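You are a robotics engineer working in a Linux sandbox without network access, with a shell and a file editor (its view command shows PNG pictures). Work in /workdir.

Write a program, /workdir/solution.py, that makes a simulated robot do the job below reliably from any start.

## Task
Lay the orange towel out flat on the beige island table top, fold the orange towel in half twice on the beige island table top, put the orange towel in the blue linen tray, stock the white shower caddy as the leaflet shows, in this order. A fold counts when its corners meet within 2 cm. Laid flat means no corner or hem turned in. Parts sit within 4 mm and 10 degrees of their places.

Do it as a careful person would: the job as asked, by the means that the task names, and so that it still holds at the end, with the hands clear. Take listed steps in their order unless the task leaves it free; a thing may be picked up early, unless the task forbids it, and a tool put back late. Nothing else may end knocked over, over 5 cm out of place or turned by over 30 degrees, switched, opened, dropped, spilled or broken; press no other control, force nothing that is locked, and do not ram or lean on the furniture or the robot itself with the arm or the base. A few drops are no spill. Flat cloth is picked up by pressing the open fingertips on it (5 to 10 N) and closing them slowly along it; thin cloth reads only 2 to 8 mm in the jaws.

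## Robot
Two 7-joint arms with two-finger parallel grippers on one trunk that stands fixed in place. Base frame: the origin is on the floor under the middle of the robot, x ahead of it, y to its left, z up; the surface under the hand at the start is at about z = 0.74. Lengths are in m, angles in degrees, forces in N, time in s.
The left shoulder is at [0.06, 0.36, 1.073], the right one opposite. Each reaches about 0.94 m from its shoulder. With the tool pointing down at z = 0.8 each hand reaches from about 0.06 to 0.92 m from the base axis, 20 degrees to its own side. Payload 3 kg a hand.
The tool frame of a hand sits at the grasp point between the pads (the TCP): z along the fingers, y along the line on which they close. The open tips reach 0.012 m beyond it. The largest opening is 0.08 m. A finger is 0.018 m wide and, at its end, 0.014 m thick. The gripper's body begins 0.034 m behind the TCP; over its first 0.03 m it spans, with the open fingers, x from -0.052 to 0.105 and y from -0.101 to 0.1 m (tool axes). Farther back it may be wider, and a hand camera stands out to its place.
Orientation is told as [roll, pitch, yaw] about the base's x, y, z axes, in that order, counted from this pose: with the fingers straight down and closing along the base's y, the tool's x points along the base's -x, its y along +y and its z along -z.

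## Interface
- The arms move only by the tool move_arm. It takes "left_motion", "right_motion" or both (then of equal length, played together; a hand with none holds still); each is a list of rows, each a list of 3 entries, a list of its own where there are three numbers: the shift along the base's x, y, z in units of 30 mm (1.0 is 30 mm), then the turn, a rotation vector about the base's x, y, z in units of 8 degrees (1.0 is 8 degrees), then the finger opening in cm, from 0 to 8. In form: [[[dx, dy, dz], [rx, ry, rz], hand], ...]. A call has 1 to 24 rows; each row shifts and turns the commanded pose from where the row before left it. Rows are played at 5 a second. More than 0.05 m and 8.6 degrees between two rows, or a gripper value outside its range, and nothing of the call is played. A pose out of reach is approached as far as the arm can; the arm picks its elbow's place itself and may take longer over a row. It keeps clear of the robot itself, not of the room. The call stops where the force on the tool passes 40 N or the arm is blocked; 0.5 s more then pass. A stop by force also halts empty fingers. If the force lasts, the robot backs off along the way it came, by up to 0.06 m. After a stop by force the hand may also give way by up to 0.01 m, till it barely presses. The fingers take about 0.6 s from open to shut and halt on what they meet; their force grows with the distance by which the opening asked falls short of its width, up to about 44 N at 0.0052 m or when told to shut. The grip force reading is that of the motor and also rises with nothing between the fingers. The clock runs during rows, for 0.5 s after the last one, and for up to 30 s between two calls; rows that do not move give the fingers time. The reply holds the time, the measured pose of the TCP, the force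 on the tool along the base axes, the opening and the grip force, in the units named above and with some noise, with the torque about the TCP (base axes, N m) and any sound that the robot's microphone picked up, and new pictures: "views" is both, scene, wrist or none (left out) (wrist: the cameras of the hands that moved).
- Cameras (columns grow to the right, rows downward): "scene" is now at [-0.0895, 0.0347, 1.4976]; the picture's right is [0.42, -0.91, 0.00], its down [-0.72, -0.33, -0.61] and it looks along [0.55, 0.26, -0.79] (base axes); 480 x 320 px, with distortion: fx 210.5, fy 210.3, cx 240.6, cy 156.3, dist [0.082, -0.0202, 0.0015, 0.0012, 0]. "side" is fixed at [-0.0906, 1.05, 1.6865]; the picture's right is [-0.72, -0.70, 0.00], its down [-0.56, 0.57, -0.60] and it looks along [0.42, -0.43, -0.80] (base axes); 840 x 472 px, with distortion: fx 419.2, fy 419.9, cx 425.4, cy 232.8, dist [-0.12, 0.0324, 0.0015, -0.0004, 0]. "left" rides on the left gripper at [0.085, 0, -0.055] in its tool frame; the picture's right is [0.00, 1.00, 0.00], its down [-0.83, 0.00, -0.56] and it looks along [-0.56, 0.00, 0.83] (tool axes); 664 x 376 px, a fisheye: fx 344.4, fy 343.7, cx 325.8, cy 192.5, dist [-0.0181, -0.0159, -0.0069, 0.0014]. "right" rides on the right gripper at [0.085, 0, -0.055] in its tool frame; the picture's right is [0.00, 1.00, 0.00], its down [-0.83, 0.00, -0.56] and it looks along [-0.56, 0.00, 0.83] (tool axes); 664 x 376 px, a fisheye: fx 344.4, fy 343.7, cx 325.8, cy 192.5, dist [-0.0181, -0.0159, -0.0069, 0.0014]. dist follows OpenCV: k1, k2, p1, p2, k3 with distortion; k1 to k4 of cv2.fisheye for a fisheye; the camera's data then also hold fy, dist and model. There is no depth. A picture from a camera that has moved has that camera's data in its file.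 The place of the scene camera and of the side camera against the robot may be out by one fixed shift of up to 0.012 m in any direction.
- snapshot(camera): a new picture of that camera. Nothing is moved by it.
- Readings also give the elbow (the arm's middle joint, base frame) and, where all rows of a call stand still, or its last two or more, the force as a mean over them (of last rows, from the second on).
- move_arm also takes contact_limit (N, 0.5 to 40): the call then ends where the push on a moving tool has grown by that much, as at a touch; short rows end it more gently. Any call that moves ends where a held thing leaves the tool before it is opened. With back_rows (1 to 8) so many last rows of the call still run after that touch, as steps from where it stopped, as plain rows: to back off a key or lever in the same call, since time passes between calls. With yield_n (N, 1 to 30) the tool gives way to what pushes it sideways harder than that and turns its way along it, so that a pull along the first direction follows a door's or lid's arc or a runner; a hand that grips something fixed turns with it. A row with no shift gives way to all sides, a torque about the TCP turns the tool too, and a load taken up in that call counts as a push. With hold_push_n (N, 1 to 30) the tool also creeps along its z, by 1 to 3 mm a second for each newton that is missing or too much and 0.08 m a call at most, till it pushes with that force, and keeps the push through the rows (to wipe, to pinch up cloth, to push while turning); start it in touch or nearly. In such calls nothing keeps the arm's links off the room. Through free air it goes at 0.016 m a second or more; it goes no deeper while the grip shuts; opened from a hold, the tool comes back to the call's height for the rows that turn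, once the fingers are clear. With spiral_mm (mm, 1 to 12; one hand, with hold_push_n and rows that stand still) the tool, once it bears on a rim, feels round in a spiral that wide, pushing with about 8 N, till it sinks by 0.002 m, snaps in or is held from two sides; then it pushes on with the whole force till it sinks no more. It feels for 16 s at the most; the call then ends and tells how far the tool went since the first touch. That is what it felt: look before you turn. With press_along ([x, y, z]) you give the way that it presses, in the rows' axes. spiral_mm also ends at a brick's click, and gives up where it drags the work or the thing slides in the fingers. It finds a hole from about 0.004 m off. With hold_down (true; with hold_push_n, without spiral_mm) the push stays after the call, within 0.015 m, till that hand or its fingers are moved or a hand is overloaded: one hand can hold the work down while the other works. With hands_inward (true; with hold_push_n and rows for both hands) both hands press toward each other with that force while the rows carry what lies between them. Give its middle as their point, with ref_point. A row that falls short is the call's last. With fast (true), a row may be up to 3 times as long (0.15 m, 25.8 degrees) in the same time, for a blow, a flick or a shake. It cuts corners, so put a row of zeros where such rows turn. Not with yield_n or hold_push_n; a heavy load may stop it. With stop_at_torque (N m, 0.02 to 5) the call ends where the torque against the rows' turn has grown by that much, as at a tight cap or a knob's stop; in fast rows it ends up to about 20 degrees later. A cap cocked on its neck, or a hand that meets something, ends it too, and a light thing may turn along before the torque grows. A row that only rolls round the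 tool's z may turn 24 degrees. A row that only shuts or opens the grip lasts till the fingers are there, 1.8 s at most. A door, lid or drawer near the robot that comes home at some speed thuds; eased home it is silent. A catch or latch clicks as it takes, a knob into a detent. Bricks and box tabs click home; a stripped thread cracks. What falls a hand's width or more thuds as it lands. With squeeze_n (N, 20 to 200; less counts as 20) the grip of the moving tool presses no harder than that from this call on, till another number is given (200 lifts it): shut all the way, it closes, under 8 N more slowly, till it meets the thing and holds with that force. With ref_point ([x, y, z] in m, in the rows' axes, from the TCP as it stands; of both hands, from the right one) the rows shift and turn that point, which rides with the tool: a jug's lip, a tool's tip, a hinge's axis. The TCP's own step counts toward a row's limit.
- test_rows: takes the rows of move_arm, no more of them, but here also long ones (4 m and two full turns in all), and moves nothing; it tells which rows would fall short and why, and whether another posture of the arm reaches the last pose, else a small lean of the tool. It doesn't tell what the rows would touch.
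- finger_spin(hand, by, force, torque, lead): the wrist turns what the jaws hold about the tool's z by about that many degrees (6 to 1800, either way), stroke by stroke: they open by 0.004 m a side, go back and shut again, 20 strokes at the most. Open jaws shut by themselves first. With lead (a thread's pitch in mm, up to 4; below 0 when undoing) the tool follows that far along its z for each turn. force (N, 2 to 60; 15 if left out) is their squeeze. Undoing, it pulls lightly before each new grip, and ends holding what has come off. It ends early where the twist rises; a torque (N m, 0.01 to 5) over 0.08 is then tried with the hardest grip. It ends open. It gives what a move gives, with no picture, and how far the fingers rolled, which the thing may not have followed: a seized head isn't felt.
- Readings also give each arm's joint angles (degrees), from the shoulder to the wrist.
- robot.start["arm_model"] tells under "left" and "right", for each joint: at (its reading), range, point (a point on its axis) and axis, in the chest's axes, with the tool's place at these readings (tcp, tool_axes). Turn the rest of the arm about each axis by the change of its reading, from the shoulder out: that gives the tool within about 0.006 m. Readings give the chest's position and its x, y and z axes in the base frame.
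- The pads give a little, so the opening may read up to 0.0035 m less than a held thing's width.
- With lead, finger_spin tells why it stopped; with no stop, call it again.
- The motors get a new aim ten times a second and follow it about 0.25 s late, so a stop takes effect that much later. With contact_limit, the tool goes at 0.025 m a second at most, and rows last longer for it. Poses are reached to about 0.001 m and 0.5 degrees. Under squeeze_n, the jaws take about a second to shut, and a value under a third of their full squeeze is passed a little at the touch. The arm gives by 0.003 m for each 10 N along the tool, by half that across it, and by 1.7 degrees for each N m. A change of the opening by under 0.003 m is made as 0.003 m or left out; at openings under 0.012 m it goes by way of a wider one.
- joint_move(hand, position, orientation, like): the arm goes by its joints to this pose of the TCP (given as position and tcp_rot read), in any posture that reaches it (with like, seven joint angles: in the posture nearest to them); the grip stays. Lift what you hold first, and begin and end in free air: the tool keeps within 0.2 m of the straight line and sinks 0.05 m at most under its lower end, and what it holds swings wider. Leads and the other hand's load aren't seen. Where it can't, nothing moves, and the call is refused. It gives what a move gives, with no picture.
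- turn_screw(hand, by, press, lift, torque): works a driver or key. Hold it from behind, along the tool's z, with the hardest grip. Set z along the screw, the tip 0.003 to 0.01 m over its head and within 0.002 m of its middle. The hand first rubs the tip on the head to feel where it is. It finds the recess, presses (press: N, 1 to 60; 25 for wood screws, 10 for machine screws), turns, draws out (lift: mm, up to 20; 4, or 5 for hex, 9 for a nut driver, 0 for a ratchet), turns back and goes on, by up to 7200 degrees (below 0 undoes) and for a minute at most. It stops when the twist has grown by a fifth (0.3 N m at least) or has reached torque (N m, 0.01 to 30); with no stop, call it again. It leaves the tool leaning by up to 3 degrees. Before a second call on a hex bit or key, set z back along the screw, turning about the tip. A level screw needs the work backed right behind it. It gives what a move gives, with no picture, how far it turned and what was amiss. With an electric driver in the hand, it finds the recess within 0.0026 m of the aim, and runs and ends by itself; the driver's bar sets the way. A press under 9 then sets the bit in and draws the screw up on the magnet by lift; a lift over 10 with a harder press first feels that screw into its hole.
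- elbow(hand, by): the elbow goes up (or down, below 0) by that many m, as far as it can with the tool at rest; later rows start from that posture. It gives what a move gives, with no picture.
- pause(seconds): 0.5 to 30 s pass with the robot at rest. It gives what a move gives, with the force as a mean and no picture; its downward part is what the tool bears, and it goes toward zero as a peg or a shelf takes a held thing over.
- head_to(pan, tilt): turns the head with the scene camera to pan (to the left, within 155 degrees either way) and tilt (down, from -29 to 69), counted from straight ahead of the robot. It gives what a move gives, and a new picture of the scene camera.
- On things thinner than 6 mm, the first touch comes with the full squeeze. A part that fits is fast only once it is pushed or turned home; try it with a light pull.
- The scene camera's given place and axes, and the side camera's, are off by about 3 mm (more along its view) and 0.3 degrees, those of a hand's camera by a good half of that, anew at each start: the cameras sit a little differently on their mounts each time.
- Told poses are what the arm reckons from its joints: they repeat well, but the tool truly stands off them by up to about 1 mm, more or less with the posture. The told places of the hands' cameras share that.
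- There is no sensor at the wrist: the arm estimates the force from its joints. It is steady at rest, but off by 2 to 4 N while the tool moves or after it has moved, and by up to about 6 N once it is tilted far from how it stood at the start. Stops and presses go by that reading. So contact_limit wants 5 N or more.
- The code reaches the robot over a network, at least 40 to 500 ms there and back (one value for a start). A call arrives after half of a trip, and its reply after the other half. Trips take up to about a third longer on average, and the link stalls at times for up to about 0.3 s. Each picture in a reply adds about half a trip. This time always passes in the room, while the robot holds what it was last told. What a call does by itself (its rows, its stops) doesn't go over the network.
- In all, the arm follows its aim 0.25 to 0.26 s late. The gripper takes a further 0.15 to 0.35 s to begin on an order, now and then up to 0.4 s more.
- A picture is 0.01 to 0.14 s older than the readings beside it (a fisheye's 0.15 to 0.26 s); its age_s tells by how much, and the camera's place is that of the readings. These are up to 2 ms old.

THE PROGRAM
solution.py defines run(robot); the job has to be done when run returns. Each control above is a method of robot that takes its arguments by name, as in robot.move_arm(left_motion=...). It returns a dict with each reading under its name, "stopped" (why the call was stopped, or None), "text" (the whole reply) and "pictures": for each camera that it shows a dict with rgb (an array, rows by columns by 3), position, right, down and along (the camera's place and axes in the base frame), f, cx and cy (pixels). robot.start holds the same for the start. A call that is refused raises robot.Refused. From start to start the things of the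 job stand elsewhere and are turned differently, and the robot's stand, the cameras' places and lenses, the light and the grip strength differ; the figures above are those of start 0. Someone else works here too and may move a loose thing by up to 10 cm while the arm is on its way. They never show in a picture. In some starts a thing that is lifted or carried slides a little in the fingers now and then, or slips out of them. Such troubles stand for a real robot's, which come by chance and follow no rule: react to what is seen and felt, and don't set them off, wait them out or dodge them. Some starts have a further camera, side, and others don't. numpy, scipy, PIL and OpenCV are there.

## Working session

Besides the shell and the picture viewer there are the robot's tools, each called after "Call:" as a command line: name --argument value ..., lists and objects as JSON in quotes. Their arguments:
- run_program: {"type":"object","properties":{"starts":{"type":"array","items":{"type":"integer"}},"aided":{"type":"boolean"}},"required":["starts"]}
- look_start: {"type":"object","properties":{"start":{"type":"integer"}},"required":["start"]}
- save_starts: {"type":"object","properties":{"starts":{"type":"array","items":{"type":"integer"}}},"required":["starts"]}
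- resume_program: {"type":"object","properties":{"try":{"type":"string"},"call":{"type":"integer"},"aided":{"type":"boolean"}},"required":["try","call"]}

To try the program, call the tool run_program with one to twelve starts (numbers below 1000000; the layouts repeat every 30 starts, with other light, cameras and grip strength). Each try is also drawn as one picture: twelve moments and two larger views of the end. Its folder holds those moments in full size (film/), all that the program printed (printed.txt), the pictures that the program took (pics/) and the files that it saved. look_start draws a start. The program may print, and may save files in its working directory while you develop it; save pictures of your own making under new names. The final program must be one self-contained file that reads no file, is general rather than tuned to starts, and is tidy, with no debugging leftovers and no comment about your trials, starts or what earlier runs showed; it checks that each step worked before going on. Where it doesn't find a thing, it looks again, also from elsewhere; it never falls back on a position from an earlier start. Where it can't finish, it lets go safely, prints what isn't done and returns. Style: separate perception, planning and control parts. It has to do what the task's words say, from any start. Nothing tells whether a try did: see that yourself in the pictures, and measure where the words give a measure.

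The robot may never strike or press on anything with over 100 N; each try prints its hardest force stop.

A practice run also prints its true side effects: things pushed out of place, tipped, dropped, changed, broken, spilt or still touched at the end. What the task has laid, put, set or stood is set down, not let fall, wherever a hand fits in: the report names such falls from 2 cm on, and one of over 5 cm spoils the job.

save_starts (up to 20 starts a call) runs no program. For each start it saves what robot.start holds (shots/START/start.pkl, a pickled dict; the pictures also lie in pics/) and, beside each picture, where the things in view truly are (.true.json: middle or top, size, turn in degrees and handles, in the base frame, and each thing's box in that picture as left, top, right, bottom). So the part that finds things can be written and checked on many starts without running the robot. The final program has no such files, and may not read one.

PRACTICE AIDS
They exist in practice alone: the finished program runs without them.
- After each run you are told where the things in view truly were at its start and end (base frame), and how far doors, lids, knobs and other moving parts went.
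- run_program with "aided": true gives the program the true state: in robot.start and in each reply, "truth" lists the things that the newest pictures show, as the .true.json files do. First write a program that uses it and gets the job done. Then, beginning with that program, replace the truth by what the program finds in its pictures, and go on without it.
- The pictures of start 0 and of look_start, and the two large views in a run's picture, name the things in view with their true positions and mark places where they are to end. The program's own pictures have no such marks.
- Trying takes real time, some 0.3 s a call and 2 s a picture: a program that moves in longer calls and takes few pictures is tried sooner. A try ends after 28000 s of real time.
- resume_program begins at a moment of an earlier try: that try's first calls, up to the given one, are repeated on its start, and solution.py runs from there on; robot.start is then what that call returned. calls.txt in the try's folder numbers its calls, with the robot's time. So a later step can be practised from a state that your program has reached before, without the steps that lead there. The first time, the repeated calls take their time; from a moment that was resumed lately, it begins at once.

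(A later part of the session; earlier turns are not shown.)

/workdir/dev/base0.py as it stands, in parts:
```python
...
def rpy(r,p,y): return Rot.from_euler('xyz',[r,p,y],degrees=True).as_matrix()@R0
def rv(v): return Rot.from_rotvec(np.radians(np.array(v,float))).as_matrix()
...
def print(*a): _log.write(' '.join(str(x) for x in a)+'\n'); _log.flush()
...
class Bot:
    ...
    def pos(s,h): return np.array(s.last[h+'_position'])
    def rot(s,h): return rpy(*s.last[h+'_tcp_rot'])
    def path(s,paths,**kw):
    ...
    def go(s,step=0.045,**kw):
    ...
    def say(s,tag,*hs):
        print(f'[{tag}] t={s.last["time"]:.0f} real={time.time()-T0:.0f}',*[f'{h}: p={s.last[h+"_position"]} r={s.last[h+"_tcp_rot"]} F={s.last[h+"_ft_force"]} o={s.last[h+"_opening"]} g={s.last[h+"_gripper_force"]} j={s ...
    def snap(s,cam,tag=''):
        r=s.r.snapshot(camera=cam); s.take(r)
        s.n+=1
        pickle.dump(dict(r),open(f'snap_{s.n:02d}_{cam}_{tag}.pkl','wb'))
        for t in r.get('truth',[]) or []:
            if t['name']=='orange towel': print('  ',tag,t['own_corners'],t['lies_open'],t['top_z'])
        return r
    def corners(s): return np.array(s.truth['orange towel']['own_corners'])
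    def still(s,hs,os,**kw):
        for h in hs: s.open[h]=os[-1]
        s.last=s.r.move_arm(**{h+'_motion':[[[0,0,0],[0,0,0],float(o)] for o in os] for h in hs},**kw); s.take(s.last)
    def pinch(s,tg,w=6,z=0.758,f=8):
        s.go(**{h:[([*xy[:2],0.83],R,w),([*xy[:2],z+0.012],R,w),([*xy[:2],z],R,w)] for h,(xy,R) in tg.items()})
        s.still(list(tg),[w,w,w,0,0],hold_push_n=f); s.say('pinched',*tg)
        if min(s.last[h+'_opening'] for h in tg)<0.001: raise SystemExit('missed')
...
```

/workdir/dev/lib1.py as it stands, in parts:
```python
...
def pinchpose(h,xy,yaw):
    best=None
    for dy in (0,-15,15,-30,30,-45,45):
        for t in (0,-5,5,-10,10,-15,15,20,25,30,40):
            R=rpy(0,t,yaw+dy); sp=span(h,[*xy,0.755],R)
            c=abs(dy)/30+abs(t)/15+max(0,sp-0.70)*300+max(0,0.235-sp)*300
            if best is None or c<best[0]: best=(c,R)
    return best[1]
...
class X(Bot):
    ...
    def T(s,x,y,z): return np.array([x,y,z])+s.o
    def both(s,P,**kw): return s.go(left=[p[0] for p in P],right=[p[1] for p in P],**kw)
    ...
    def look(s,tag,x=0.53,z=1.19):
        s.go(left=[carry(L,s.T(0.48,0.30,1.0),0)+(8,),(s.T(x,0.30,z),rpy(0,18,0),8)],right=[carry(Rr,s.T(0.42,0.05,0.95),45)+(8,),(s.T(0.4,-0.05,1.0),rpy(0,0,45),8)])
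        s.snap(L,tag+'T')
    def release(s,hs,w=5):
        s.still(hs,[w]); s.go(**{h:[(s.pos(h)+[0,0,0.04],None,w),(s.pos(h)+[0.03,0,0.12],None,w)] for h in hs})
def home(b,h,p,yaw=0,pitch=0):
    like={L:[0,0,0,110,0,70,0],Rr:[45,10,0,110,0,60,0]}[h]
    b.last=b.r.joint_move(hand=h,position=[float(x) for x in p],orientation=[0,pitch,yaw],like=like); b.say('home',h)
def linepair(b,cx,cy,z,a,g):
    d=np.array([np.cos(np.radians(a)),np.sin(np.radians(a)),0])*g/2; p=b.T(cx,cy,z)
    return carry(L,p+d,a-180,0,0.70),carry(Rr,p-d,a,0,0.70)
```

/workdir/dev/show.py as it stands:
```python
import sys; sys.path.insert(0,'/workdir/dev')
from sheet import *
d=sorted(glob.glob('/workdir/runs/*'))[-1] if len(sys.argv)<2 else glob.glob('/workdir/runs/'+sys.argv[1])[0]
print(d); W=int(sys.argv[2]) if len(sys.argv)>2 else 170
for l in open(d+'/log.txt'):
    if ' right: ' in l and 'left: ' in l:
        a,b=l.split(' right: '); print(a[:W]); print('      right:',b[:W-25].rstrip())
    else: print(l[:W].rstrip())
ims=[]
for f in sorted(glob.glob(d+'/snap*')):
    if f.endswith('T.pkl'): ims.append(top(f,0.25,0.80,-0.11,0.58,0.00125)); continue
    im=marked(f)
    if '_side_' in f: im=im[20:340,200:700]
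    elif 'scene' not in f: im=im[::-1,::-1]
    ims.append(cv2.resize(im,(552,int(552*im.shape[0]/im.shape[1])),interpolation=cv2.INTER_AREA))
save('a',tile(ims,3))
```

```bash
cd /workdir; cat > dev/e13.py <<'EOF'
def run(robot):
    b=X(robot); print('off [0 0]')
    R=rpy(0,0,0)
    b.go(left=[([0.62,0.30,0.9],R,8),([0.64,0.295,0.77],R,8),([0.64,0.295,0.759],R,8)])
    b.still([L],[8]*2,hold_push_n=4)
    p=b.pos(L); b.path({L:[(p+[0.006*i,0,0],R) for i in range(1,5)]},hold_push_n=4)
    b.go(left=(b.pos(L)+[0,0,0.08],R)); b.look('slid')
    c=b.corners(); i0=np.argsort(c[:,0])[:2]; i1=np.argsort(c[:,0])[2:]
    pr=c[i0,:2].mean(0)+[0.025,0.006]; pl=c[i1,:2].mean(0)+[-0.025,0.006]
    RL=rpy(0,-10,0); RR=rpy(0,0,0)
    b.go(left=([0.70,0.30,0.92],RL)); b.go(right=([0.33,0.2,0.9],RR))
    b.pinch({L:(pl,RL),Rr:(pr,RR)},w=5.5)
    def pair(y,z): return ([pl[0],y,z],RL),([pr[0],y,z],RR)
    b.both([pair(0.29,0.85),pair(0.29,0.92),pair(0.17,0.92)],step=0.03); b.say('up',L,Rr)
    b.both([pair(0.17,0.90),pair(0.22,0.865),pair(0.26,0.825),pair(0.31,0.778),pair(0.335,0.765)],step=0.025)
    b.say('laid',L,Rr); b.release([L,Rr],4)
    b.go(right=([0.35,0.0,0.95],rpy(0,0,45)))
    home(b,L,[0.53,0.3,1.15],0,18); b.still([L],[8]); b.snap(L,'f1T')
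    b.go(left=([0.525,0.40,0.92],rpy(0,0,-90)),right=([0.525,0.12,0.92],rpy(0,0,90)))
    for ln in (0,10,15):
      for g in (0.12,0.11,0.10):
        rows={}
        for h,s in ((L,1),(Rr,-1)):
            Rt=rv([-s*ln,0,0])@rpy(0,0,-90*s); pt=np.array([0.525,0.26+s*g/2,0.80])
            rows[h+'_motion']=[[((pt-b.pos(h))/0.03).tolist(),(np.degrees(Rot.from_matrix(Rt@b.rot(h).T).as_rotvec())/8).tolist(),6]]
        print(ln,g,robot.test_rows(**rows)['text'][:400])
EOF
cat dev/base0.py dev/lib1.py dev/e13.py > solution.py; cat runs/010_start9/calls.txt | tail -5
```

```text
68 175.4 s move_arm
69 177.3 s move_arm
70 179.5 s move_arm
71 183.4 s move_arm
72 183.8 s snapshot
```

Call:
resume_program --try "runs/010_start9" --call 72 --aided true

```text
start 9: the program ran to its end; ended at 236 s after 28 calls; force stops 0; side effects: none; picture: runs/016_start9/film.png
truly, at the start (base frame, m): orange towel middle [0.525, 0.354, 0.763], its own corners [[0.516, 0.32, 0.742], [0.643, 0.255, 0.752], [0.636, 0.3, 0.773], [0.398, 0.368, 0.743]], 24% lying open; beige island table top top [0.674, 0.485, 0.74], turned -90.0 degrees; blue linen tray top [0.49, 0.015, 0.744], turned -90.0 degrees; green shampoo bottle middle [0.402, 0.56, 0.797], turned -127.0 degrees; blue shower gel bottle middle [0.458, 0.748, 0.797], turned -146.0 degrees; orange lotion bottle middle [0.524, 0.557, 0.797], turned 98.0 degrees; purple deodorant bottle middle [0.43, 0.685, 0.787], turned 18.0 degrees; pink soap bar middle [0.367, 0.8, 0.773], turned -93.0 degrees; yellow nail brush middle [0.379, 0.633, 0.773], turned -162.0 degrees; blue linen tray middle [0.49, 0.015, 0.757], turned -90.0 degrees; shower stock board middle [0.475, 0.685, 0.745], turned -90.0 degrees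; white shower caddy middle [0.561, 0.7, 0.767], turned -90.0 degrees
truly, at the end (base frame, m): orange towel middle [0.528, 0.273, 0.747], its own corners [[0.289, 0.229, 0.743], [0.29, 0.211, 0.754], [0.765, 0.202, 0.749], [0.765, 0.218, 0.745]], 50% lying open; beige island table top top [0.674, 0.485, 0.74], turned -90.0 degrees; blue linen tray top [0.49, 0.015, 0.744], turned -90.0 degrees; green shampoo bottle middle [0.402, 0.56, 0.797], turned -127.0 degrees; blue shower gel bottle middle [0.458, 0.748, 0.797], turned -146.0 degrees; orange lotion bottle middle [0.524, 0.557, 0.797], turned 98.0 degrees; purple deodorant bottle middle [0.43, 0.685, 0.787], turned 18.0 degrees; pink soap bar middle [0.367, 0.8, 0.773], turned -93.0 degrees; yellow nail brush middle [0.379, 0.633, 0.773], turned -162.0 degrees; blue linen tray middle [0.49, 0.015, 0.757], turned -90.0 degrees; shower stock board middle [0.475, 0.685, 0.745], turned -90.0 degrees; white shower caddy middle [0.561, 0.7, 0.767], turned -90.0 degrees; caddy leaflet middle [0.894, 0.496, 0.873], turned -101.0 degrees
```

```bash
cd /workdir; python dev/show.py '016*' 420
```

```text
/workdir/runs/016_start9
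off [0 0]
   slidT [[0.293, 0.444, 0.743], [0.289, 0.155, 0.751], [0.759, 0.146, 0.743], [0.766, 0.443, 0.743]] 0.99 0.751
[pinched] t=210 real=67 left: p=[0.7398, 0.2993, 0.7575] r=[-0.3, -10.0, -0.1] F=[-0.4, -2.0, 7.7] o=0.0077 g=6.9 j=[11.3, 47.2, -6.0, 101.0, 9.1, 22.1, -0.7]
      right: p=[0.3167, 0.3062, 0.7559] r=[0.1, 0.0, 0.0] F=[1.7, 1.0, 7.6] o=0.0073 g=4.8 j=[56.6, 56.0, 15.3, 82.4, -18.3, 44.0, 78.6]
short left 0.006 [0.7365 0.1732 0.9148] [23.7, 32.5, -8.8, 99.2, 2.5, 39.1, 14.8]
short right 0.005 [0.3148 0.1709 0.915 ] [44.9, 19.7, 20.1, 118.2, -9.6, 43.8, 70.8]
[up] t=214 real=91 left: p=[0.7365, 0.1732, 0.9148] r=[0.3, -10.0, -0.1] F=[-1.1, -0.1, 0.9] o=0.0046 g=36.6 j=[23.7, 32.5, -8.8, 99.2, 2.5, 39.1, 14.8]
      right: p=[0.3148, 0.1709, 0.915] r=[-0.1, 0.1, 0.1] F=[2.4, -0.9, 0.1] o=0.0042 g=37.1 j=[44.9, 19.7, 20.1, 118.2, -9.6, 43.8, 70.8]
[laid] t=217 real=112 left: p=[0.7378, 0.3343, 0.7664] r=[-0.3, -10.2, 0.4] F=[-0.4, -0.5, 4.2] o=0.0046 g=36.6 j=[6.8, 45.4, -4.4, 102.9, 7.3, 21.8, -2.2]
      right: p=[0.3154, 0.3358, 0.7665] r=[-0.2, 0.0, 0.1] F=[0.4, -0.3, 0.6] o=0.0042 g=36.9 j=[59.6, 59.7, 14.2, 72.9, -16.2, 49.6, 77.5]
[home] t=226 real=135 left: p=[0.5296, 0.2995, 1.1497] r=[-0.2, 17.8, 0.1] F=[-2.4, 0.2, 1.2] o=0.0395 g=0.0 j=[11.6, -4.0, -5.0, 109.1, 1.9, 92.5, 6.5]
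   f1T [[0.289, 0.229, 0.743], [0.29, 0.211, 0.754], [0.765, 0.202, 0.749], [0.765, 0.218, 0.745]] 0.5 0.777
0 0.12 every row is in reach
0 0.11 every row is in reach
0 0.1 every row is in reach
10 0.12 every row is in reach
10 0.11 every row is in reach
10 0.1 every row is in reach
15 0.12 every row is in reach
15 0.11 every row is in reach
15 0.1 every row is in reach
```

View /workdir/tmp/a.png

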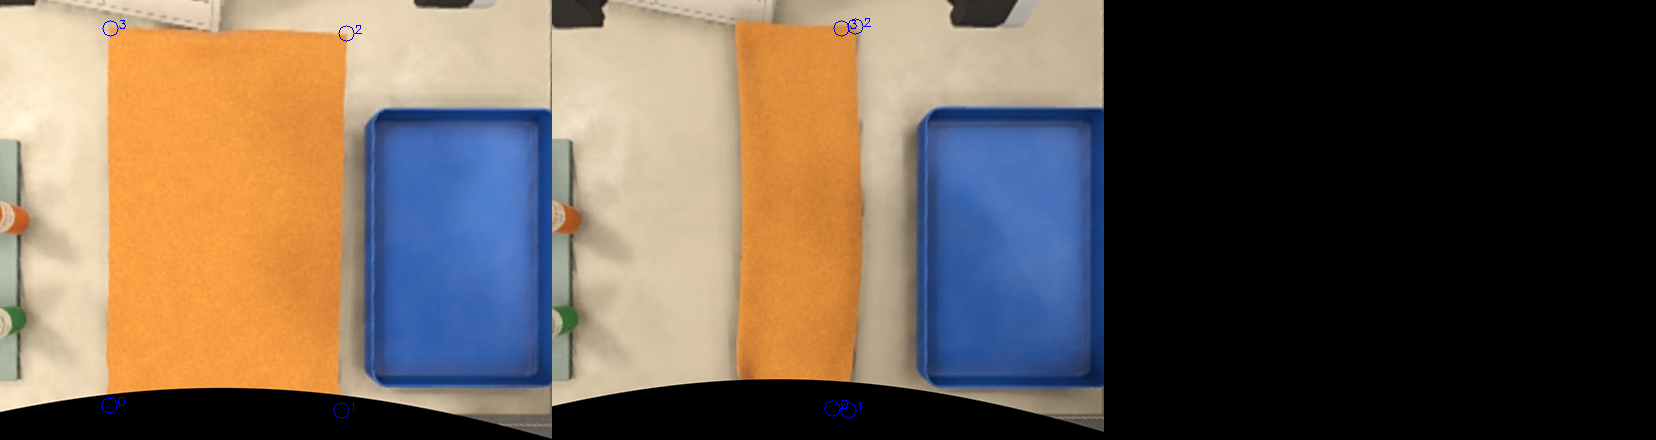

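```bash
cd /workdir; tail -32 runs/016_start9/calls.txt
```

```text
69 177.3 s move_arm
70 179.5 s move_arm
71 183.4 s move_arm
72 183.8 s snapshot
73 187.1 s move_arm
74 188.4 s move_arm
75 190.1 s move_arm
76 191.6 s move_arm
77 194.7 s move_arm
78 195.1 s snapshot
79 197.9 s move_arm
80 201.1 s move_arm
81 203.2 s move_arm
82 209.9 s move_arm
83 213.7 s move_arm
84 217.1 s move_arm
85 219.8 s move_arm
86 221.3 s move_arm
87 223.8 s move_arm
88 226.2 s joint_move
89 227.9 s move_arm
90 228.3 s snapshot
91 231.8 s move_arm
92 232.2 s test_rows
93 232.7 s test_rows
94 233.2 s test_rows
95 233.6 s test_rows
96 234.0 s test_rows
97 234.4 s test_rows
98 234.8 s test_rows
99 235.2 s test_rows
100 235.6 s test_rows
```

```bash
cd /workdir; grep -h "T \[\[" runs/013_start9/log.txt runs/011_start9/log.txt; grep pinched runs/013_start9/log.txt | cut -c1-330
cat > dev/e14.py <<'EOF'
def run(robot):
    b=X(robot); print('off [0 0]')
    b.snap(L,'s'); c=b.corners(); mx=c[:,0].mean()+0.003
    yl,yr=0.362-0.022,0.212+0.022
    def pair(x,z,t=0,ln=8,dy=0): return tuple(([x,y+dy,z],rv([0,-t,0])@rv([-s*ln,0,0])@rpy(0,0,-90*s)) for y,s in ((yl,1),(yr,-1)))
    P=pair(mx,0.9); b.both([P])
    b.pinch({L:(P[0][0],P[0][1]),Rr:(P[1][0],P[1][1])},w=6.5,z=0.763,f=10)
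    def rep(tag):
        b.snap('side',tag); c=b.corners(); print('   L1..L4 x',c[[0,1,2,3],0],'y',c[:,1])
    b.both([pair(mx,0.85),pair(mx,1.02)],step=0.03); b.say('up',L,Rr); rep('up')
    for name,t in (('a',50),('b',0),('c',30)):
        x0=0.66-0.04*t/50
        b.both([pair(x0,1.02,t)],step=0.03); b.still([L,Rr],[0]*2); rep(name+'hang')
        z0=0.99-0.03*t/50
        b.both([pair(x0,z0+0.01,t),pair(x0-0.06,z0-0.03,t),pair(x0-0.12,z0-0.08,t),pair(0.45,0.835,t)],step=0.025); rep(name+'mid')
        b.both([pair(0.42,0.79,min(t,20)),pair(0.40,0.772,min(t,12))],step=0.025); b.say('laid',L,Rr); rep(name+'laid')
        if name!='c': b.both([pair(0.45,0.88),pair(0.52,1.02)],step=0.04)
    b.release([L,Rr],4); b.look('f2',0.48,1.05)
EOF
cat dev/base0.py dev/lib1.py dev/e14.py > solution.py
```

```text
   f2T [[0.571, 0.384, 0.748], [0.667, 0.337, 0.743], [0.641, 0.306, 0.75], [0.572, 0.373, 0.743]] 0.3 0.804
   trayT [[0.447, 0.061, 0.747], [0.45, 0.127, 0.796], [0.476, 0.106, 0.77], [0.452, 0.041, 0.747]] 0.23 0.8
   slidT [[0.305, 0.445, 0.743], [0.3, 0.155, 0.751], [0.77, 0.149, 0.743], [0.774, 0.441, 0.743]] 0.97 0.754
   f1T [[0.595, 0.381, 0.749], [0.298, 0.382, 0.755], [0.297, 0.371, 0.743], [0.595, 0.369, 0.744]] 0.5 0.76
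[pinched] t=245 real=33 left: p=[0.3217, 0.3492, 0.7604] r=[-0.1, 19.6, -64.9] F=[-1.9, -4.4, 12.1] o=0.007 g=26.8 j=[-11.5, 12.6, 11.2, 164.7, -61.4, 23.1, -4.4] right: p=[0.3225, 0.1742, 0.7582] r=[-0.1, -0.9, 65.0] F=[1.4, 2.5, 12.0] o=0.0063 g=24.1 j=[49.3, 39.3, 13.5, 115.0, -19.1, 26.9, 11.8]
[pinched] t=269 real=101 right: p=[0.4697, 0.2641, 0.7631] r=[-0.3, -0.5, 89.7] F=[2.6, 0.0, 11.8] o=0.0088 g=35.7 j=[44.2, 61.5, 17.8, 71.2, -20.5, 49.8, -23.4]
```

Call:
resume_program --try "runs/016_start9" --call 90 --aided true

```text
start 9: the program ran to its end; ended at 289 s after 33 calls; force stops 0; side effects: none; picture: runs/017_start9/film.png
truly, at the start (base frame, m): orange towel middle [0.525, 0.354, 0.763], its own corners [[0.516, 0.32, 0.742], [0.643, 0.255, 0.752], [0.636, 0.3, 0.773], [0.398, 0.368, 0.743]], 24% lying open; beige island table top top [0.674, 0.485, 0.74], turned -90.0 degrees; blue linen tray top [0.49, 0.015, 0.744], turned -90.0 degrees; green shampoo bottle middle [0.402, 0.56, 0.797], turned -127.0 degrees; blue shower gel bottle middle [0.458, 0.748, 0.797], turned -146.0 degrees; orange lotion bottle middle [0.524, 0.557, 0.797], turned 98.0 degrees; purple deodorant bottle middle [0.43, 0.685, 0.787], turned 18.0 degrees; pink soap bar middle [0.367, 0.8, 0.773], turned -93.0 degrees; yellow nail brush middle [0.379, 0.633, 0.773], turned -162.0 degrees; blue linen tray middle [0.49, 0.015, 0.757], turned -90.0 degrees; shower stock board middle [0.475, 0.685, 0.745], turned -90.0 degrees; white shower caddy middle [0.561, 0.7, 0.767], turned -90.0 degrees
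truly, at the end (base frame, m): orange towel middle [0.497, 0.266, 0.753], its own corners [[0.635, 0.224, 0.743], [0.558, 0.196, 0.743], [0.59, 0.176, 0.753], [0.609, 0.206, 0.753]], 28% lying open; beige island table top top [0.674, 0.485, 0.74], turned -90.0 degrees; blue linen tray top [0.49, 0.015, 0.744], turned -90.0 degrees; green shampoo bottle middle [0.402, 0.56, 0.797], turned -127.0 degrees; blue shower gel bottle middle [0.458, 0.748, 0.797], turned -146.0 degrees; orange lotion bottle middle [0.524, 0.557, 0.797], turned 98.0 degrees; purple deodorant bottle middle [0.43, 0.685, 0.787], turned 18.0 degrees; pink soap bar middle [0.367, 0.8, 0.773], turned -93.0 degrees; yellow nail brush middle [0.379, 0.633, 0.773], turned -162.0 degrees; blue linen tray middle [0.49, 0.015, 0.757], turned -90.0 degrees; shower stock board middle [0.475, 0.685, 0.745], turned -90.0 degrees; white shower caddy middle [0.561, 0.7, 0.767], turned -90.0 degrees
```

```bash
cd /workdir; python dev/show.py '017*' 170 | grep -v "^   [a-z0-9]* \[\["
```

```text
/workdir/runs/017_start9
off [0 0]
[pinched] t=239 real=198 left: p=[0.5304, 0.3379, 0.7568] r=[0.1, -8.1, -90.1] F=[-1.1, 0.3, 10.8] o=0.0053 g=23.6 j=[-9.9, 27.2, 11.3, 140.0, 12.6, 13.5, -102.2]
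      right: p=[0.5312, 0.236, 0.7602] r=[0.0, -8.8, 90.1] F=[-0.2, 1.2, 10.2] o=0.0112 g=37.2 j=[35.8, 62.1, 20.5, 73.8, -18.2, 40.7, -32.0]
stopped stopped in row 1 (left hand): the arm was blocked (arm near the other arm); the commanded pose is now the measured one
short left 0.262 [0.5305 0.3379 0.758 ] [-9.8, 26.9, 11.2, 140.0, 12.5, 13.8, -102.0]
short right 0.257 [0.5319 0.2366 0.7634] [35.7, 61.8, 20.6, 73.9, -18.1, 40.8, -32.1]
[up] t=240 real=203 left: p=[0.5305, 0.3379, 0.758] r=[0.0, -8.0, -90.1] F=[0.0, 0.4, 2.6] o=0.0053 g=22.5 j=[-9.8, 26.9, 11.2, 140.0, 12.5, 13.8, -102.0]
      right: p=[0.5319, 0.2366, 0.7634] r=[0.0, -8.9, 90.0] F=[-0.9, 0.2, 5.7] o=0.0098 g=31.8 j=[35.7, 61.8, 20.6, 73.9, -18.1, 40.8, -32.1]
   L1..L4 x [0.317 0.319 0.738 0.739] y [0.221 0.204 0.2   0.215]
stopped stopped in row 1 (left hand): the arm was blocked (arm near the other arm); the commanded pose is now the measured one
short left 0.277 [0.5307 0.3378 0.7582] [-9.9, 26.9, 11.3, 140.0, 12.4, 13.9, -101.9]
short right 0.269 [0.5325 0.2368 0.7656] [35.6, 61.6, 20.6, 74.0, -18.1, 40.8, -32.1]
   L1..L4 x [0.317 0.319 0.738 0.738] y [0.221 0.203 0.199 0.214]
   L1..L4 x [0.565 0.57  0.621 0.639] y [0.215 0.196 0.178 0.204]
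[laid] t=254 real=282 left: p=[0.3995, 0.3403, 0.7722] r=[12.5, -7.9, -91.8] F=[-1.4, 0.6, 0.4] o=0.0038 g=37.4 j=[-96.6, 59.7, 63.8, 158.4, -112.1, 39.5, -25.3]
      right: p=[0.4002, 0.2343, 0.7742] r=[-12.3, -7.8, 91.6] F=[1.8, -0.2, 2.8] o=0.0088 g=28.1 j=[49.2, 45.8, 11.0, 101.6, -35.4, 23.4, -3.3]
   L1..L4 x [0.531 0.536 0.586 0.605] y [0.213 0.195 0.177 0.203]
short left 0.027 [0.6327 0.3395 1.0197] [-74.7, 54.6, 91.2, 113.9, -50.0, 72.8, -56.1]
short right 0.045 [0.6148 0.2338 1.0198] [39.2, 65.6, 24.3, 25.8, -16.7, 84.7, -40.5]
   L1..L4 x [0.609 0.582 0.622 0.63 ] y [0.234 0.205 0.183 0.205]
short left 0.263 [0.6459 0.3377 1.0103] [-71.8, 55.1, 88.7, 111.5, -50.5, 72.3, -56.6]
short right 0.246 [0.6149 0.2339 1.0181] [39.1, 65.6, 24.2, 26.2, -16.6, 84.4, -40.5]
   L1..L4 x [0.607 0.589 0.614 0.625] y [0.217 0.194 0.173 0.194]
[laid] t=266 real=356 left: p=[0.4003, 0.3425, 0.7727] r=[-0.1, -8.1, -89.6] F=[0.1, -2.2, 0.4] o=0.0038 g=36.8 j=[-91.1, 54.9, 65.8, 155.3, -88.5, 41.9, -35.9]
      right: p=[0.4011, 0.2335, 0.7738] r=[-0.1, -8.1, 90.3] F=[0.7, 3.3, 1.3] o=0.0088 g=27.1 j=[45.0, 47.2, 15.4, 98.8, -13.9, 29.0, -23.6]
   L1..L4 x [0.596 0.537 0.591 0.602] y [0.214 0.197 0.173 0.196]
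   L1..L4 x [0.633 0.612 0.659 0.659] y [0.227 0.2   0.182 0.211]
   L1..L4 x [0.666 0.589 0.621 0.639] y [0.229 0.2   0.18  0.211]
[laid] t=279 real=424 left: p=[0.3996, 0.3408, 0.7727] r=[12.4, -8.0, -91.6] F=[-0.1, 1.4, -1.3] o=0.0038 g=36.9 j=[-90.6, 50.6, 61.2, 157.3, -110.9, 30.5, -20.7]
      right: p=[0.399, 0.2354, 0.7734] r=[-12.3, -7.8, 91.8] F=[2.6, -0.2, 1.9] o=0.0088 g=26.2 j=[51.0, 45.7, 9.1, 101.7, -32.9, 22.8, -4.9]
   L1..L4 x [0.635 0.558 0.59  0.608] y [0.224 0.197 0.176 0.206]
short left 0.13 [0.4466 0.327  0.9272] [36.1, 8.4, -36.8, 131.7, -164.8, -32.5, 108.4]
short right 0.225 [0.4249 0.1575 0.916 ] [40.2, 23.4, 15.8, 114.0, -17.3, 37.2, -4.2]
   f2T [[0.635, 0.224, 0.743], [0.558, 0.196, 0.743], [0.59, 0.176, 0.753], [0.609, 0.206, 0.753]] 0.28 0.778
```

View /workdir/tmp/a.png

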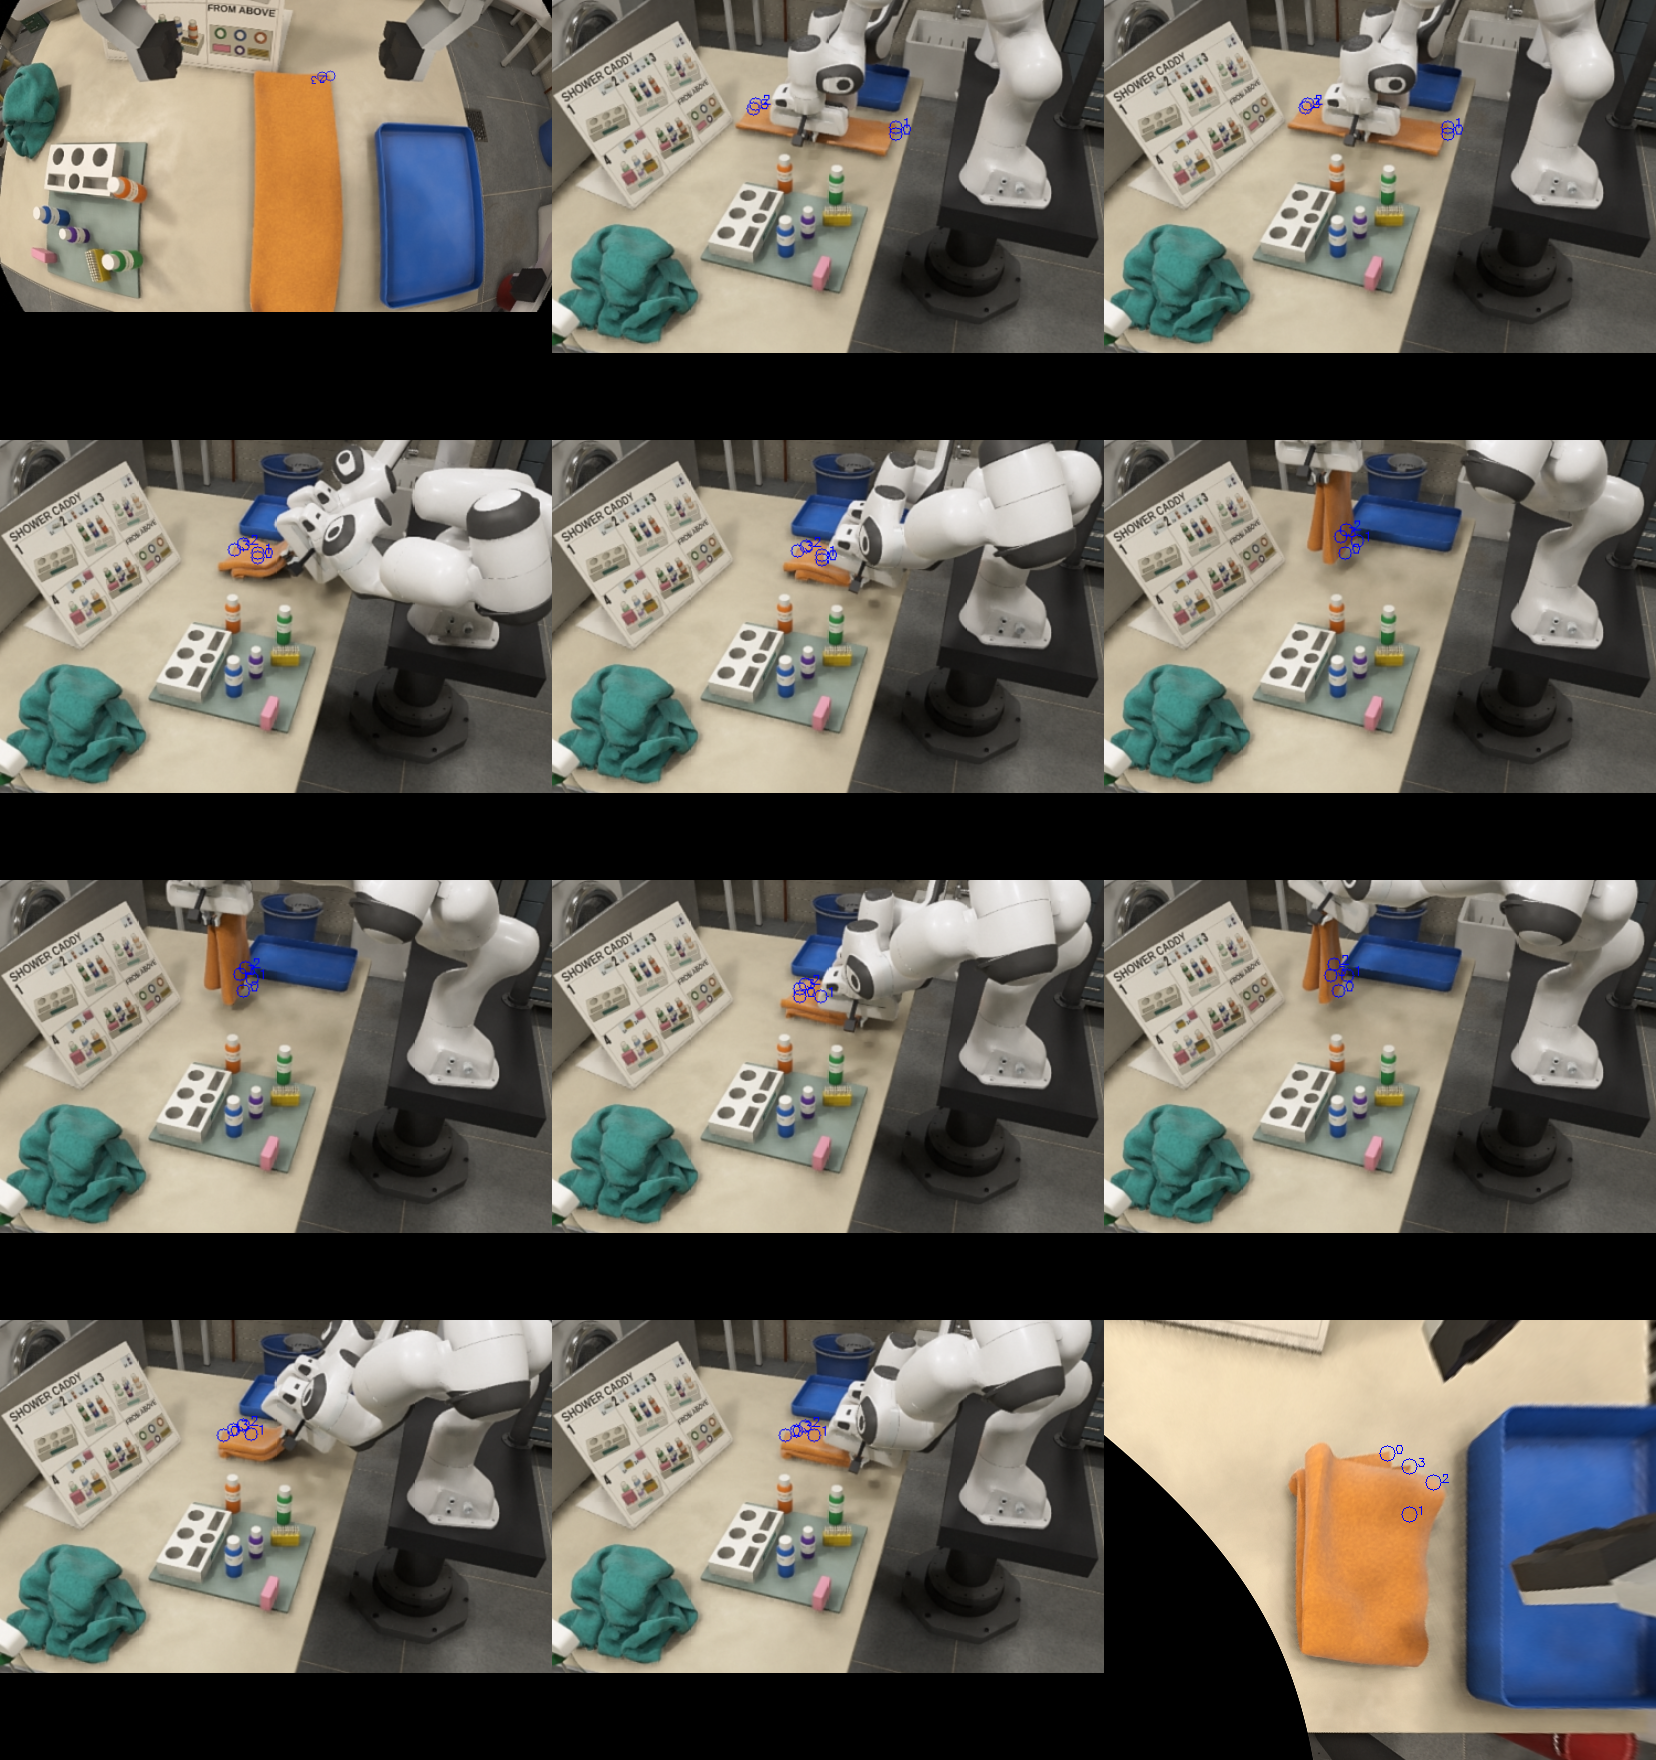

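```bash
cd /workdir; grep -h "\[\[" runs/012_start9/log.txt | head -5
cat > dev/e15.py <<'EOF'
def run(robot):
    b=X(robot); print('off [0 0]')
    b.snap(L,'s')
    c=b.corners(); ir=np.argsort(c[:,1])[:2]; il=np.argsort(c[:,1])[2:]
    pr=c[ir,:2].mean(0)+[0.005,0.025]; pl=c[il,:2].mean(0)+[0.005,-0.025]
    b.pinch({L:(pl,pinchpose(L,pl,-90)),Rr:(pr,pinchpose(Rr,pr,90))},w=5.5)
    g=np.linalg.norm(pl-pr); m=(pl+pr)/2
    pair=lambda x,z: linepair(b,x,0.29,z,90,g)
    b.both([pair(m[0],0.85),pair(m[0],1.02),pair(0.66,1.02)],step=0.03); b.still([L,Rr],[0]*2); b.say('up',L,Rr)
    b.both([pair(0.66,0.995),pair(0.61,0.955),pair(0.53,0.875),pair(0.45,0.795),pair(0.42,0.768)],step=0.03)
    b.say('laid',L,Rr); b.release([L,Rr],4); b.look('f1',0.5,1.12)
    b.last=robot.joint_move(hand=L,position=[0.615,0.30,0.92],orientation=[0,8,-180],like=[-20,30,40,110,-20,50,-160]); b.say('far',L)
    b.go(right=([0.43,0.30,0.92],rpy(0,-8,0))); b.say('near',L,Rr); b.snap('side','nf')
EOF
cat dev/base0.py dev/lib1.py dev/e15.py > solution.py
```

```text
   f1T [[0.595, 0.381, 0.749], [0.298, 0.382, 0.755], [0.297, 0.371, 0.743], [0.595, 0.369, 0.744]] 0.5 0.76
   up [[0.459, 0.383, 0.791], [0.418, 0.381, 0.79], [0.437, 0.37, 0.775], [0.46, 0.363, 0.776]] 0.11 0.935
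   laid [[0.562, 0.394, 0.755], [0.525, 0.395, 0.743], [0.553, 0.381, 0.743], [0.562, 0.381, 0.75]] 0.25 0.784
   f2T [[0.574, 0.392, 0.754], [0.536, 0.393, 0.743], [0.564, 0.38, 0.743], [0.574, 0.38, 0.749]] 0.27 0.779
   up2 [[0.526, 0.397, 0.833], [0.475, 0.391, 0.82], [0.522, 0.384, 0.807], [0.533, 0.38, 0.81]] 0.11 0.963
```

Call:
resume_program --try "runs/016_start9" --call 78 --aided true

```text
start 9: the program ran to its end; ended at 234 s after 13 calls; force stops 0; side effects: none; picture: runs/018_start9/film.png
truly, at the start (base frame, m): orange towel middle [0.525, 0.354, 0.763], its own corners [[0.516, 0.32, 0.742], [0.643, 0.255, 0.752], [0.636, 0.3, 0.773], [0.398, 0.368, 0.743]], 24% lying open; beige island table top top [0.674, 0.485, 0.74], turned -90.0 degrees; blue linen tray top [0.49, 0.015, 0.744], turned -90.0 degrees; green shampoo bottle middle [0.402, 0.56, 0.797], turned -127.0 degrees; blue shower gel bottle middle [0.458, 0.748, 0.797], turned -146.0 degrees; orange lotion bottle middle [0.524, 0.557, 0.797], turned 98.0 degrees; purple deodorant bottle middle [0.43, 0.685, 0.787], turned 18.0 degrees; pink soap bar middle [0.367, 0.8, 0.773], turned -93.0 degrees; yellow nail brush middle [0.379, 0.633, 0.773], turned -162.0 degrees; blue linen tray middle [0.49, 0.015, 0.757], turned -90.0 degrees; shower stock board middle [0.475, 0.685, 0.745], turned -90.0 degrees; white shower caddy middle [0.561, 0.7, 0.767], turned -90.0 degrees
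truly, at the end (base frame, m): orange towel middle [0.522, 0.29, 0.746], its own corners [[0.622, 0.438, 0.743], [0.625, 0.142, 0.743], [0.642, 0.142, 0.743], [0.638, 0.441, 0.743]], 51% lying open; beige island table top top [0.674, 0.485, 0.74], turned -90.0 degrees; blue linen tray top [0.49, 0.015, 0.744], turned -90.0 degrees; green shampoo bottle middle [0.402, 0.56, 0.797], turned -127.0 degrees; blue shower gel bottle middle [0.458, 0.748, 0.797], turned -146.0 degrees; orange lotion bottle middle [0.524, 0.557, 0.797], turned 98.0 degrees; purple deodorant bottle middle [0.43, 0.685, 0.787], turned 18.0 degrees; pink soap bar middle [0.367, 0.8, 0.773], turned -93.0 degrees; yellow nail brush middle [0.379, 0.633, 0.773], turned -162.0 degrees; blue linen tray middle [0.49, 0.015, 0.757], turned -90.0 degrees; caddy leaflet middle [0.894, 0.496, 0.873], turned -101.0 degrees; white shower caddy middle [0.561, 0.7, 0.767], turned -90.0 degrees; shower stock board middle [0.475, 0.685, 0.745], turned -90.0 degrees
```

```bash
cd /workdir; python dev/show.py '018*' 190; tail -6 runs/018_start9/calls.txt
```

```text
/workdir/runs/018_start9
off [0 0]
   s [[0.293, 0.444, 0.743], [0.289, 0.155, 0.751], [0.759, 0.146, 0.743], [0.766, 0.443, 0.743]] 0.99 0.751
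[pinched] t=207 real=66 left: p=[0.5349, 0.418, 0.7564] r=[0.4, 0.1, -89.9] F=[-1.4, -0.1, 7.9] o=0.0038 g=36.6 j=[2.7, 27.6, -7.2, 138.7, 13.7, 13.8, -106.9]
      right: p=[0.5291, 0.1768, 0.7556] r=[-0.3, -0.3, 90.2] F=[0.3, 0.4, 8.1] o=0.0066 g=7.6 j=[35.9, 55.8, 16.0, 83.0, -19.4, 43.4, -30.9]
short right 0.006 [0.6591 0.1672 1.0144] [31.4, 49.7, 18.4, 55.3, -15.4, 69.4, -42.7]
[up] t=213 real=106 left: p=[0.6595, 0.4113, 1.0168] r=[-0.1, -0.1, -90.0] F=[-0.8, -0.7, 0.3] o=0.0038 g=36.7 j=[7.1, 12.5, -12.7, 110.9, 3.4, 57.1, -97.2]
      right: p=[0.6591, 0.1673, 1.0144] r=[-5.9, -4.7, 90.1] F=[0.0, -0.1, -1.1] o=0.0059 g=4.9 j=[31.4, 49.7, 18.4, 55.3, -15.4, 69.4, -42.7]
[laid] t=217 real=131 left: p=[0.4202, 0.412, 0.7683] r=[-0.3, 0.1, -90.0] F=[-0.4, -0.7, 2.4] o=0.0038 g=36.9 j=[0.7, 16.6, -4.9, 159.3, 15.7, 4.6, -109.6]
      right: p=[0.4208, 0.1681, 0.7689] r=[-0.2, -0.1, 89.8] F=[2.1, 0.3, 0.1] o=0.0059 g=4.0 j=[39.1, 43.8, 16.9, 104.3, -20.9, 34.7, -20.9]
   f1T [[0.622, 0.438, 0.743], [0.625, 0.142, 0.743], [0.642, 0.142, 0.743], [0.638, 0.441, 0.743]] 0.51 0.773
[far] t=230 real=160 left: p=[0.6152, 0.2992, 0.9195] r=[-0.1, 7.8, -179.9] F=[-1.5, 0.0, -0.2] o=0.0798 g=0.2 j=[-31.6, 14.6, 37.4, 130.4, -18.5, 31.4, -160.3]
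short right 0.114 [0.4208 0.1889 0.9452] [41.4, 25.9, 17.8, 104.2, -15.9, 48.5, 53.3]
[near] t=233 real=164 left: p=[0.6152, 0.2994, 0.9195] r=[-0.1, 7.8, -179.8] F=[-1.3, -0.6, -0.3] o=0.0798 g=0.1 j=[-31.6, 14.5, 37.4, 130.4, -18.4, 31.4, -160.3]
      right: p=[0.4208, 0.1889, 0.9452] r=[-0.6, -5.4, 14.3] F=[-0.2, 0.0, -1.4] o=0.0798 g=0.1 j=[41.4, 25.9, 17.8, 104.2, -15.9, 48.5, 53.3]
   nf [[0.622, 0.438, 0.743], [0.625, 0.142, 0.743], [0.642, 0.142, 0.743], [0.638, 0.441, 0.743]] 0.51 0.773
86 220.6 s move_arm
87 224.5 s move_arm
88 225.0 s snapshot
89 230.1 s joint_move
90 233.2 s move_arm
91 233.7 s snapshot
```

View /workdir/tmp/a.png

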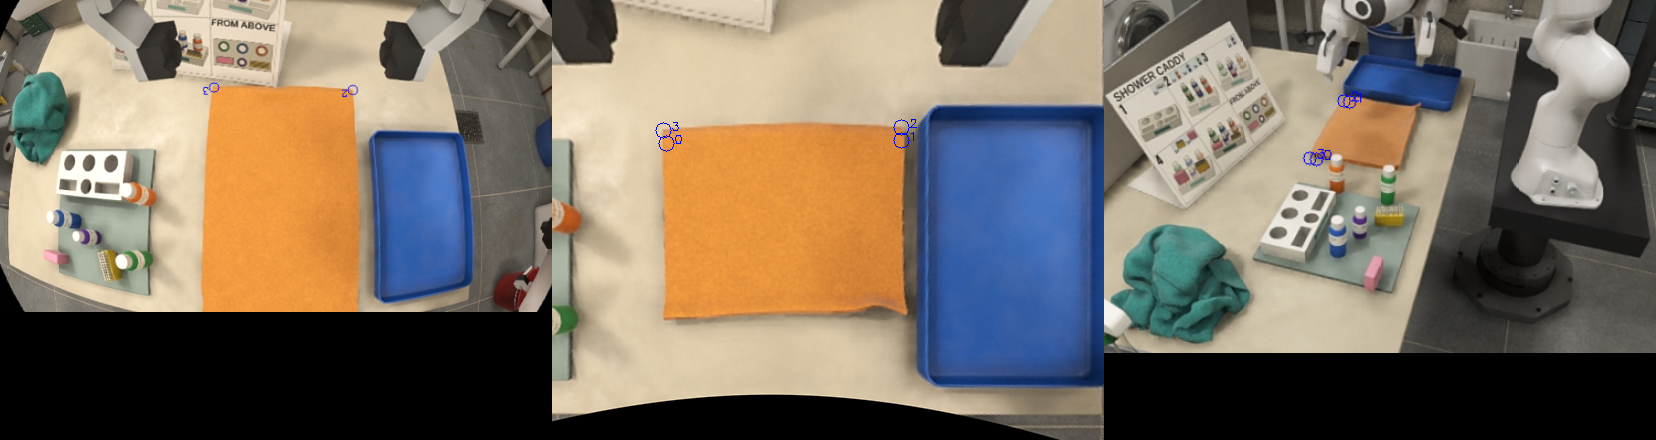

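```bash
cd /workdir; cat > dev/e16.py <<'EOF'
def duo(c,a,g,ll,lr,roll=0):
    d=np.array([np.cos(np.radians(a)),np.sin(np.radians(a)),0]); n=np.cross([0,0,1],d)
    return (c+d*g/2,rv(d*roll)@rv(n*ll)@rpy(0,0,a-180)),(c-d*g/2,rv(d*roll)@rv(-n*lr)@rpy(0,0,a))
def test(b,P):
    rows={}
    for k,h in enumerate((L,Rr)):
        p,R=b.pos(h),b.rot(h); out=[]
        for w in P:
            out.append([((w[k][0]-p)/0.03).tolist(),(np.degrees(Rot.from_matrix(w[k][1]@R.T).as_rotvec())/8).tolist(),8]); p,R=w[k]
        rows[h+'_motion']=out
    return b.r.test_rows(**rows)['text']
def run(robot):
    b=X(robot); o=np.array(b.truth['blue linen tray_top']['top'])-[0.49,0.015,0.744]; o[2]=0; b.o=o; print('off',o)
    far=o[1]<-0.2
    c=b.T(0.47 if far else 0.49,0.2 if far else 0.10,1.0)
    b.both([duo(c,90,0.25,8,8)]); b.both([duo(c,90,0.19,8,8)]); b.say('side',L,Rr)
    for s in ((1,) if far else (-1,1)):
      for g in (0.175,0.2):
        for ln in (0,12):
          for sw in (1,-1):
            x=0.45 if far else 0.49; y0=0.045 if far else 0.015
            c0=b.T(x,y0-sw*0.07,0.93); c1=b.T(x,y0+sw*0.06,0.90)
            P=[duo(c+(c0-c)*i/6,90+s*15*i,g,ln,ln) for i in range(1,7)]+[duo(c1,90+s*90,g,ln,ln)]
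            print(s,g,ln,sw,test(b,P)[:330].replace('\n',' '))
    s=1 if far else -1
    c0=b.T(0.45 if far else 0.49,0.0,1.0)
    for i in range(1,7):
        b.both([duo(c+(c0-c)*i/6,90+s*15*i,0.19,12,12)])
    b.say('turned',L,Rr); print(b.last['left_elbow'],b.last['right_elbow']); b.snap('scene','t')
    if 'side' in robot.start['pictures']: b.snap('side','t')
EOF
cat dev/base0.py dev/lib1.py dev/e16.py > solution.py
```

```text
(no output)
```

Call:
run_program --starts '[0,22]' --aided true

```text
start 0: the program ran to its end; ended at 18 s after 26 calls; force stops 0; side effects: none; picture: runs/019_start0/film.png
truly, at the start (base frame, m): orange towel middle [0.525, 0.354, 0.763], its own corners [[0.516, 0.32, 0.742], [0.643, 0.255, 0.752], [0.636, 0.3, 0.773], [0.398, 0.368, 0.743]], 24% lying open; beige island table top top [0.674, 0.485, 0.74], turned -90.0 degrees; blue linen tray top [0.49, 0.015, 0.744], turned -90.0 degrees; green shampoo bottle middle [0.498, 0.566, 0.797], turned -45.0 degrees; blue shower gel bottle middle [0.416, 0.884, 0.757], turned -179.0 degrees; orange lotion bottle middle [0.384, 0.648, 0.797], turned -7.0 degrees; purple deodorant bottle middle [0.331, 0.735, 0.787], turned 111.0 degrees; pink soap bar middle [0.354, 0.837, 0.769], turned -70.0 degrees; yellow nail brush middle [0.326, 0.61, 0.773], turned -104.0 degrees; blue linen tray middle [0.49, 0.015, 0.757], turned -90.0 degrees; shower stock board middle [0.475, 0.685, 0.745], turned -90.0 degrees; white shower caddy middle [0.561, 0.7, 0.767], turned -90.0 degrees
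truly, at the end (base frame, m): orange towel middle [0.525, 0.354, 0.763], its own corners [[0.516, 0.32, 0.742], [0.643, 0.255, 0.752], [0.636, 0.3, 0.773], [0.398, 0.368, 0.743]], 24% lying open; beige island table top top [0.674, 0.485, 0.74], turned -90.0 degrees; blue linen tray top [0.49, 0.015, 0.744], turned -90.0 degrees; green shampoo bottle middle [0.498, 0.566, 0.797], turned -45.0 degrees; blue shower gel bottle middle [0.416, 0.884, 0.757], turned -179.0 degrees; orange lotion bottle middle [0.384, 0.648, 0.797], turned -7.0 degrees; purple deodorant bottle middle [0.331, 0.735, 0.787], turned 111.0 degrees; pink soap bar middle [0.354, 0.837, 0.769], turned -70.0 degrees; yellow nail brush middle [0.326, 0.61, 0.773], turned -104.0 degrees; blue linen tray middle [0.49, 0.015, 0.757], turned -90.0 degrees

start 22: the program ran to its end; ended at 15 s after 18 calls; force stops 0; side effects: none; picture: runs/019_start22/film.png
truly, at the start (base frame, m): orange towel middle [0.675, 0.004, 0.763], its own corners [[0.666, -0.03, 0.742], [0.793, -0.095, 0.752], [0.786, -0.05, 0.773], [0.548, 0.018, 0.743]], 24% lying open; beige island table top top [0.824, 0.135, 0.74], turned -90.0 degrees; blue linen tray top [0.64, -0.335, 0.744], turned -90.0 degrees; green shampoo bottle middle [0.639, 0.207, 0.797], turned -10.0 degrees; blue shower gel bottle middle [0.543, 0.457, 0.797], turned -114.0 degrees; orange lotion bottle middle [0.568, 0.338, 0.797], turned -61.0 degrees; purple deodorant bottle middle [0.621, 0.361, 0.787], turned 174.0 degrees; pink soap bar middle [0.463, 0.47, 0.77], turned 148.0 degrees; yellow nail brush middle [0.504, 0.281, 0.773], turned -173.0 degrees; shower stock board middle [0.625, 0.335, 0.745], turned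 -90.0 degrees; blue linen tray middle [0.64, -0.335, 0.757], turned -90.0 degrees; white shower caddy middle [0.711, 0.35, 0.767], turned -90.0 degrees
truly, at the end (base frame, m): orange towel middle [0.675, 0.004, 0.763], its own corners [[0.666, -0.03, 0.742], [0.793, -0.095, 0.752], [0.786, -0.05, 0.773], [0.548, 0.018, 0.743]], 24% lying open; beige island table top top [0.824, 0.135, 0.74], turned -90.0 degrees; blue linen tray top [0.64, -0.335, 0.744], turned -90.0 degrees; green shampoo bottle middle [0.639, 0.207, 0.797], turned -10.0 degrees; blue shower gel bottle middle [0.543, 0.457, 0.797], turned -114.0 degrees; orange lotion bottle middle [0.568, 0.338, 0.797], turned -61.0 degrees; purple deodorant bottle middle [0.621, 0.361, 0.787], turned 174.0 degrees; pink soap bar middle [0.463, 0.47, 0.77], turned 148.0 degrees; yellow nail brush middle [0.504, 0.281, 0.773], turned -173.0 degrees; blue linen tray middle [0.64, -0.335, 0.757], turned -90.0 degrees
```

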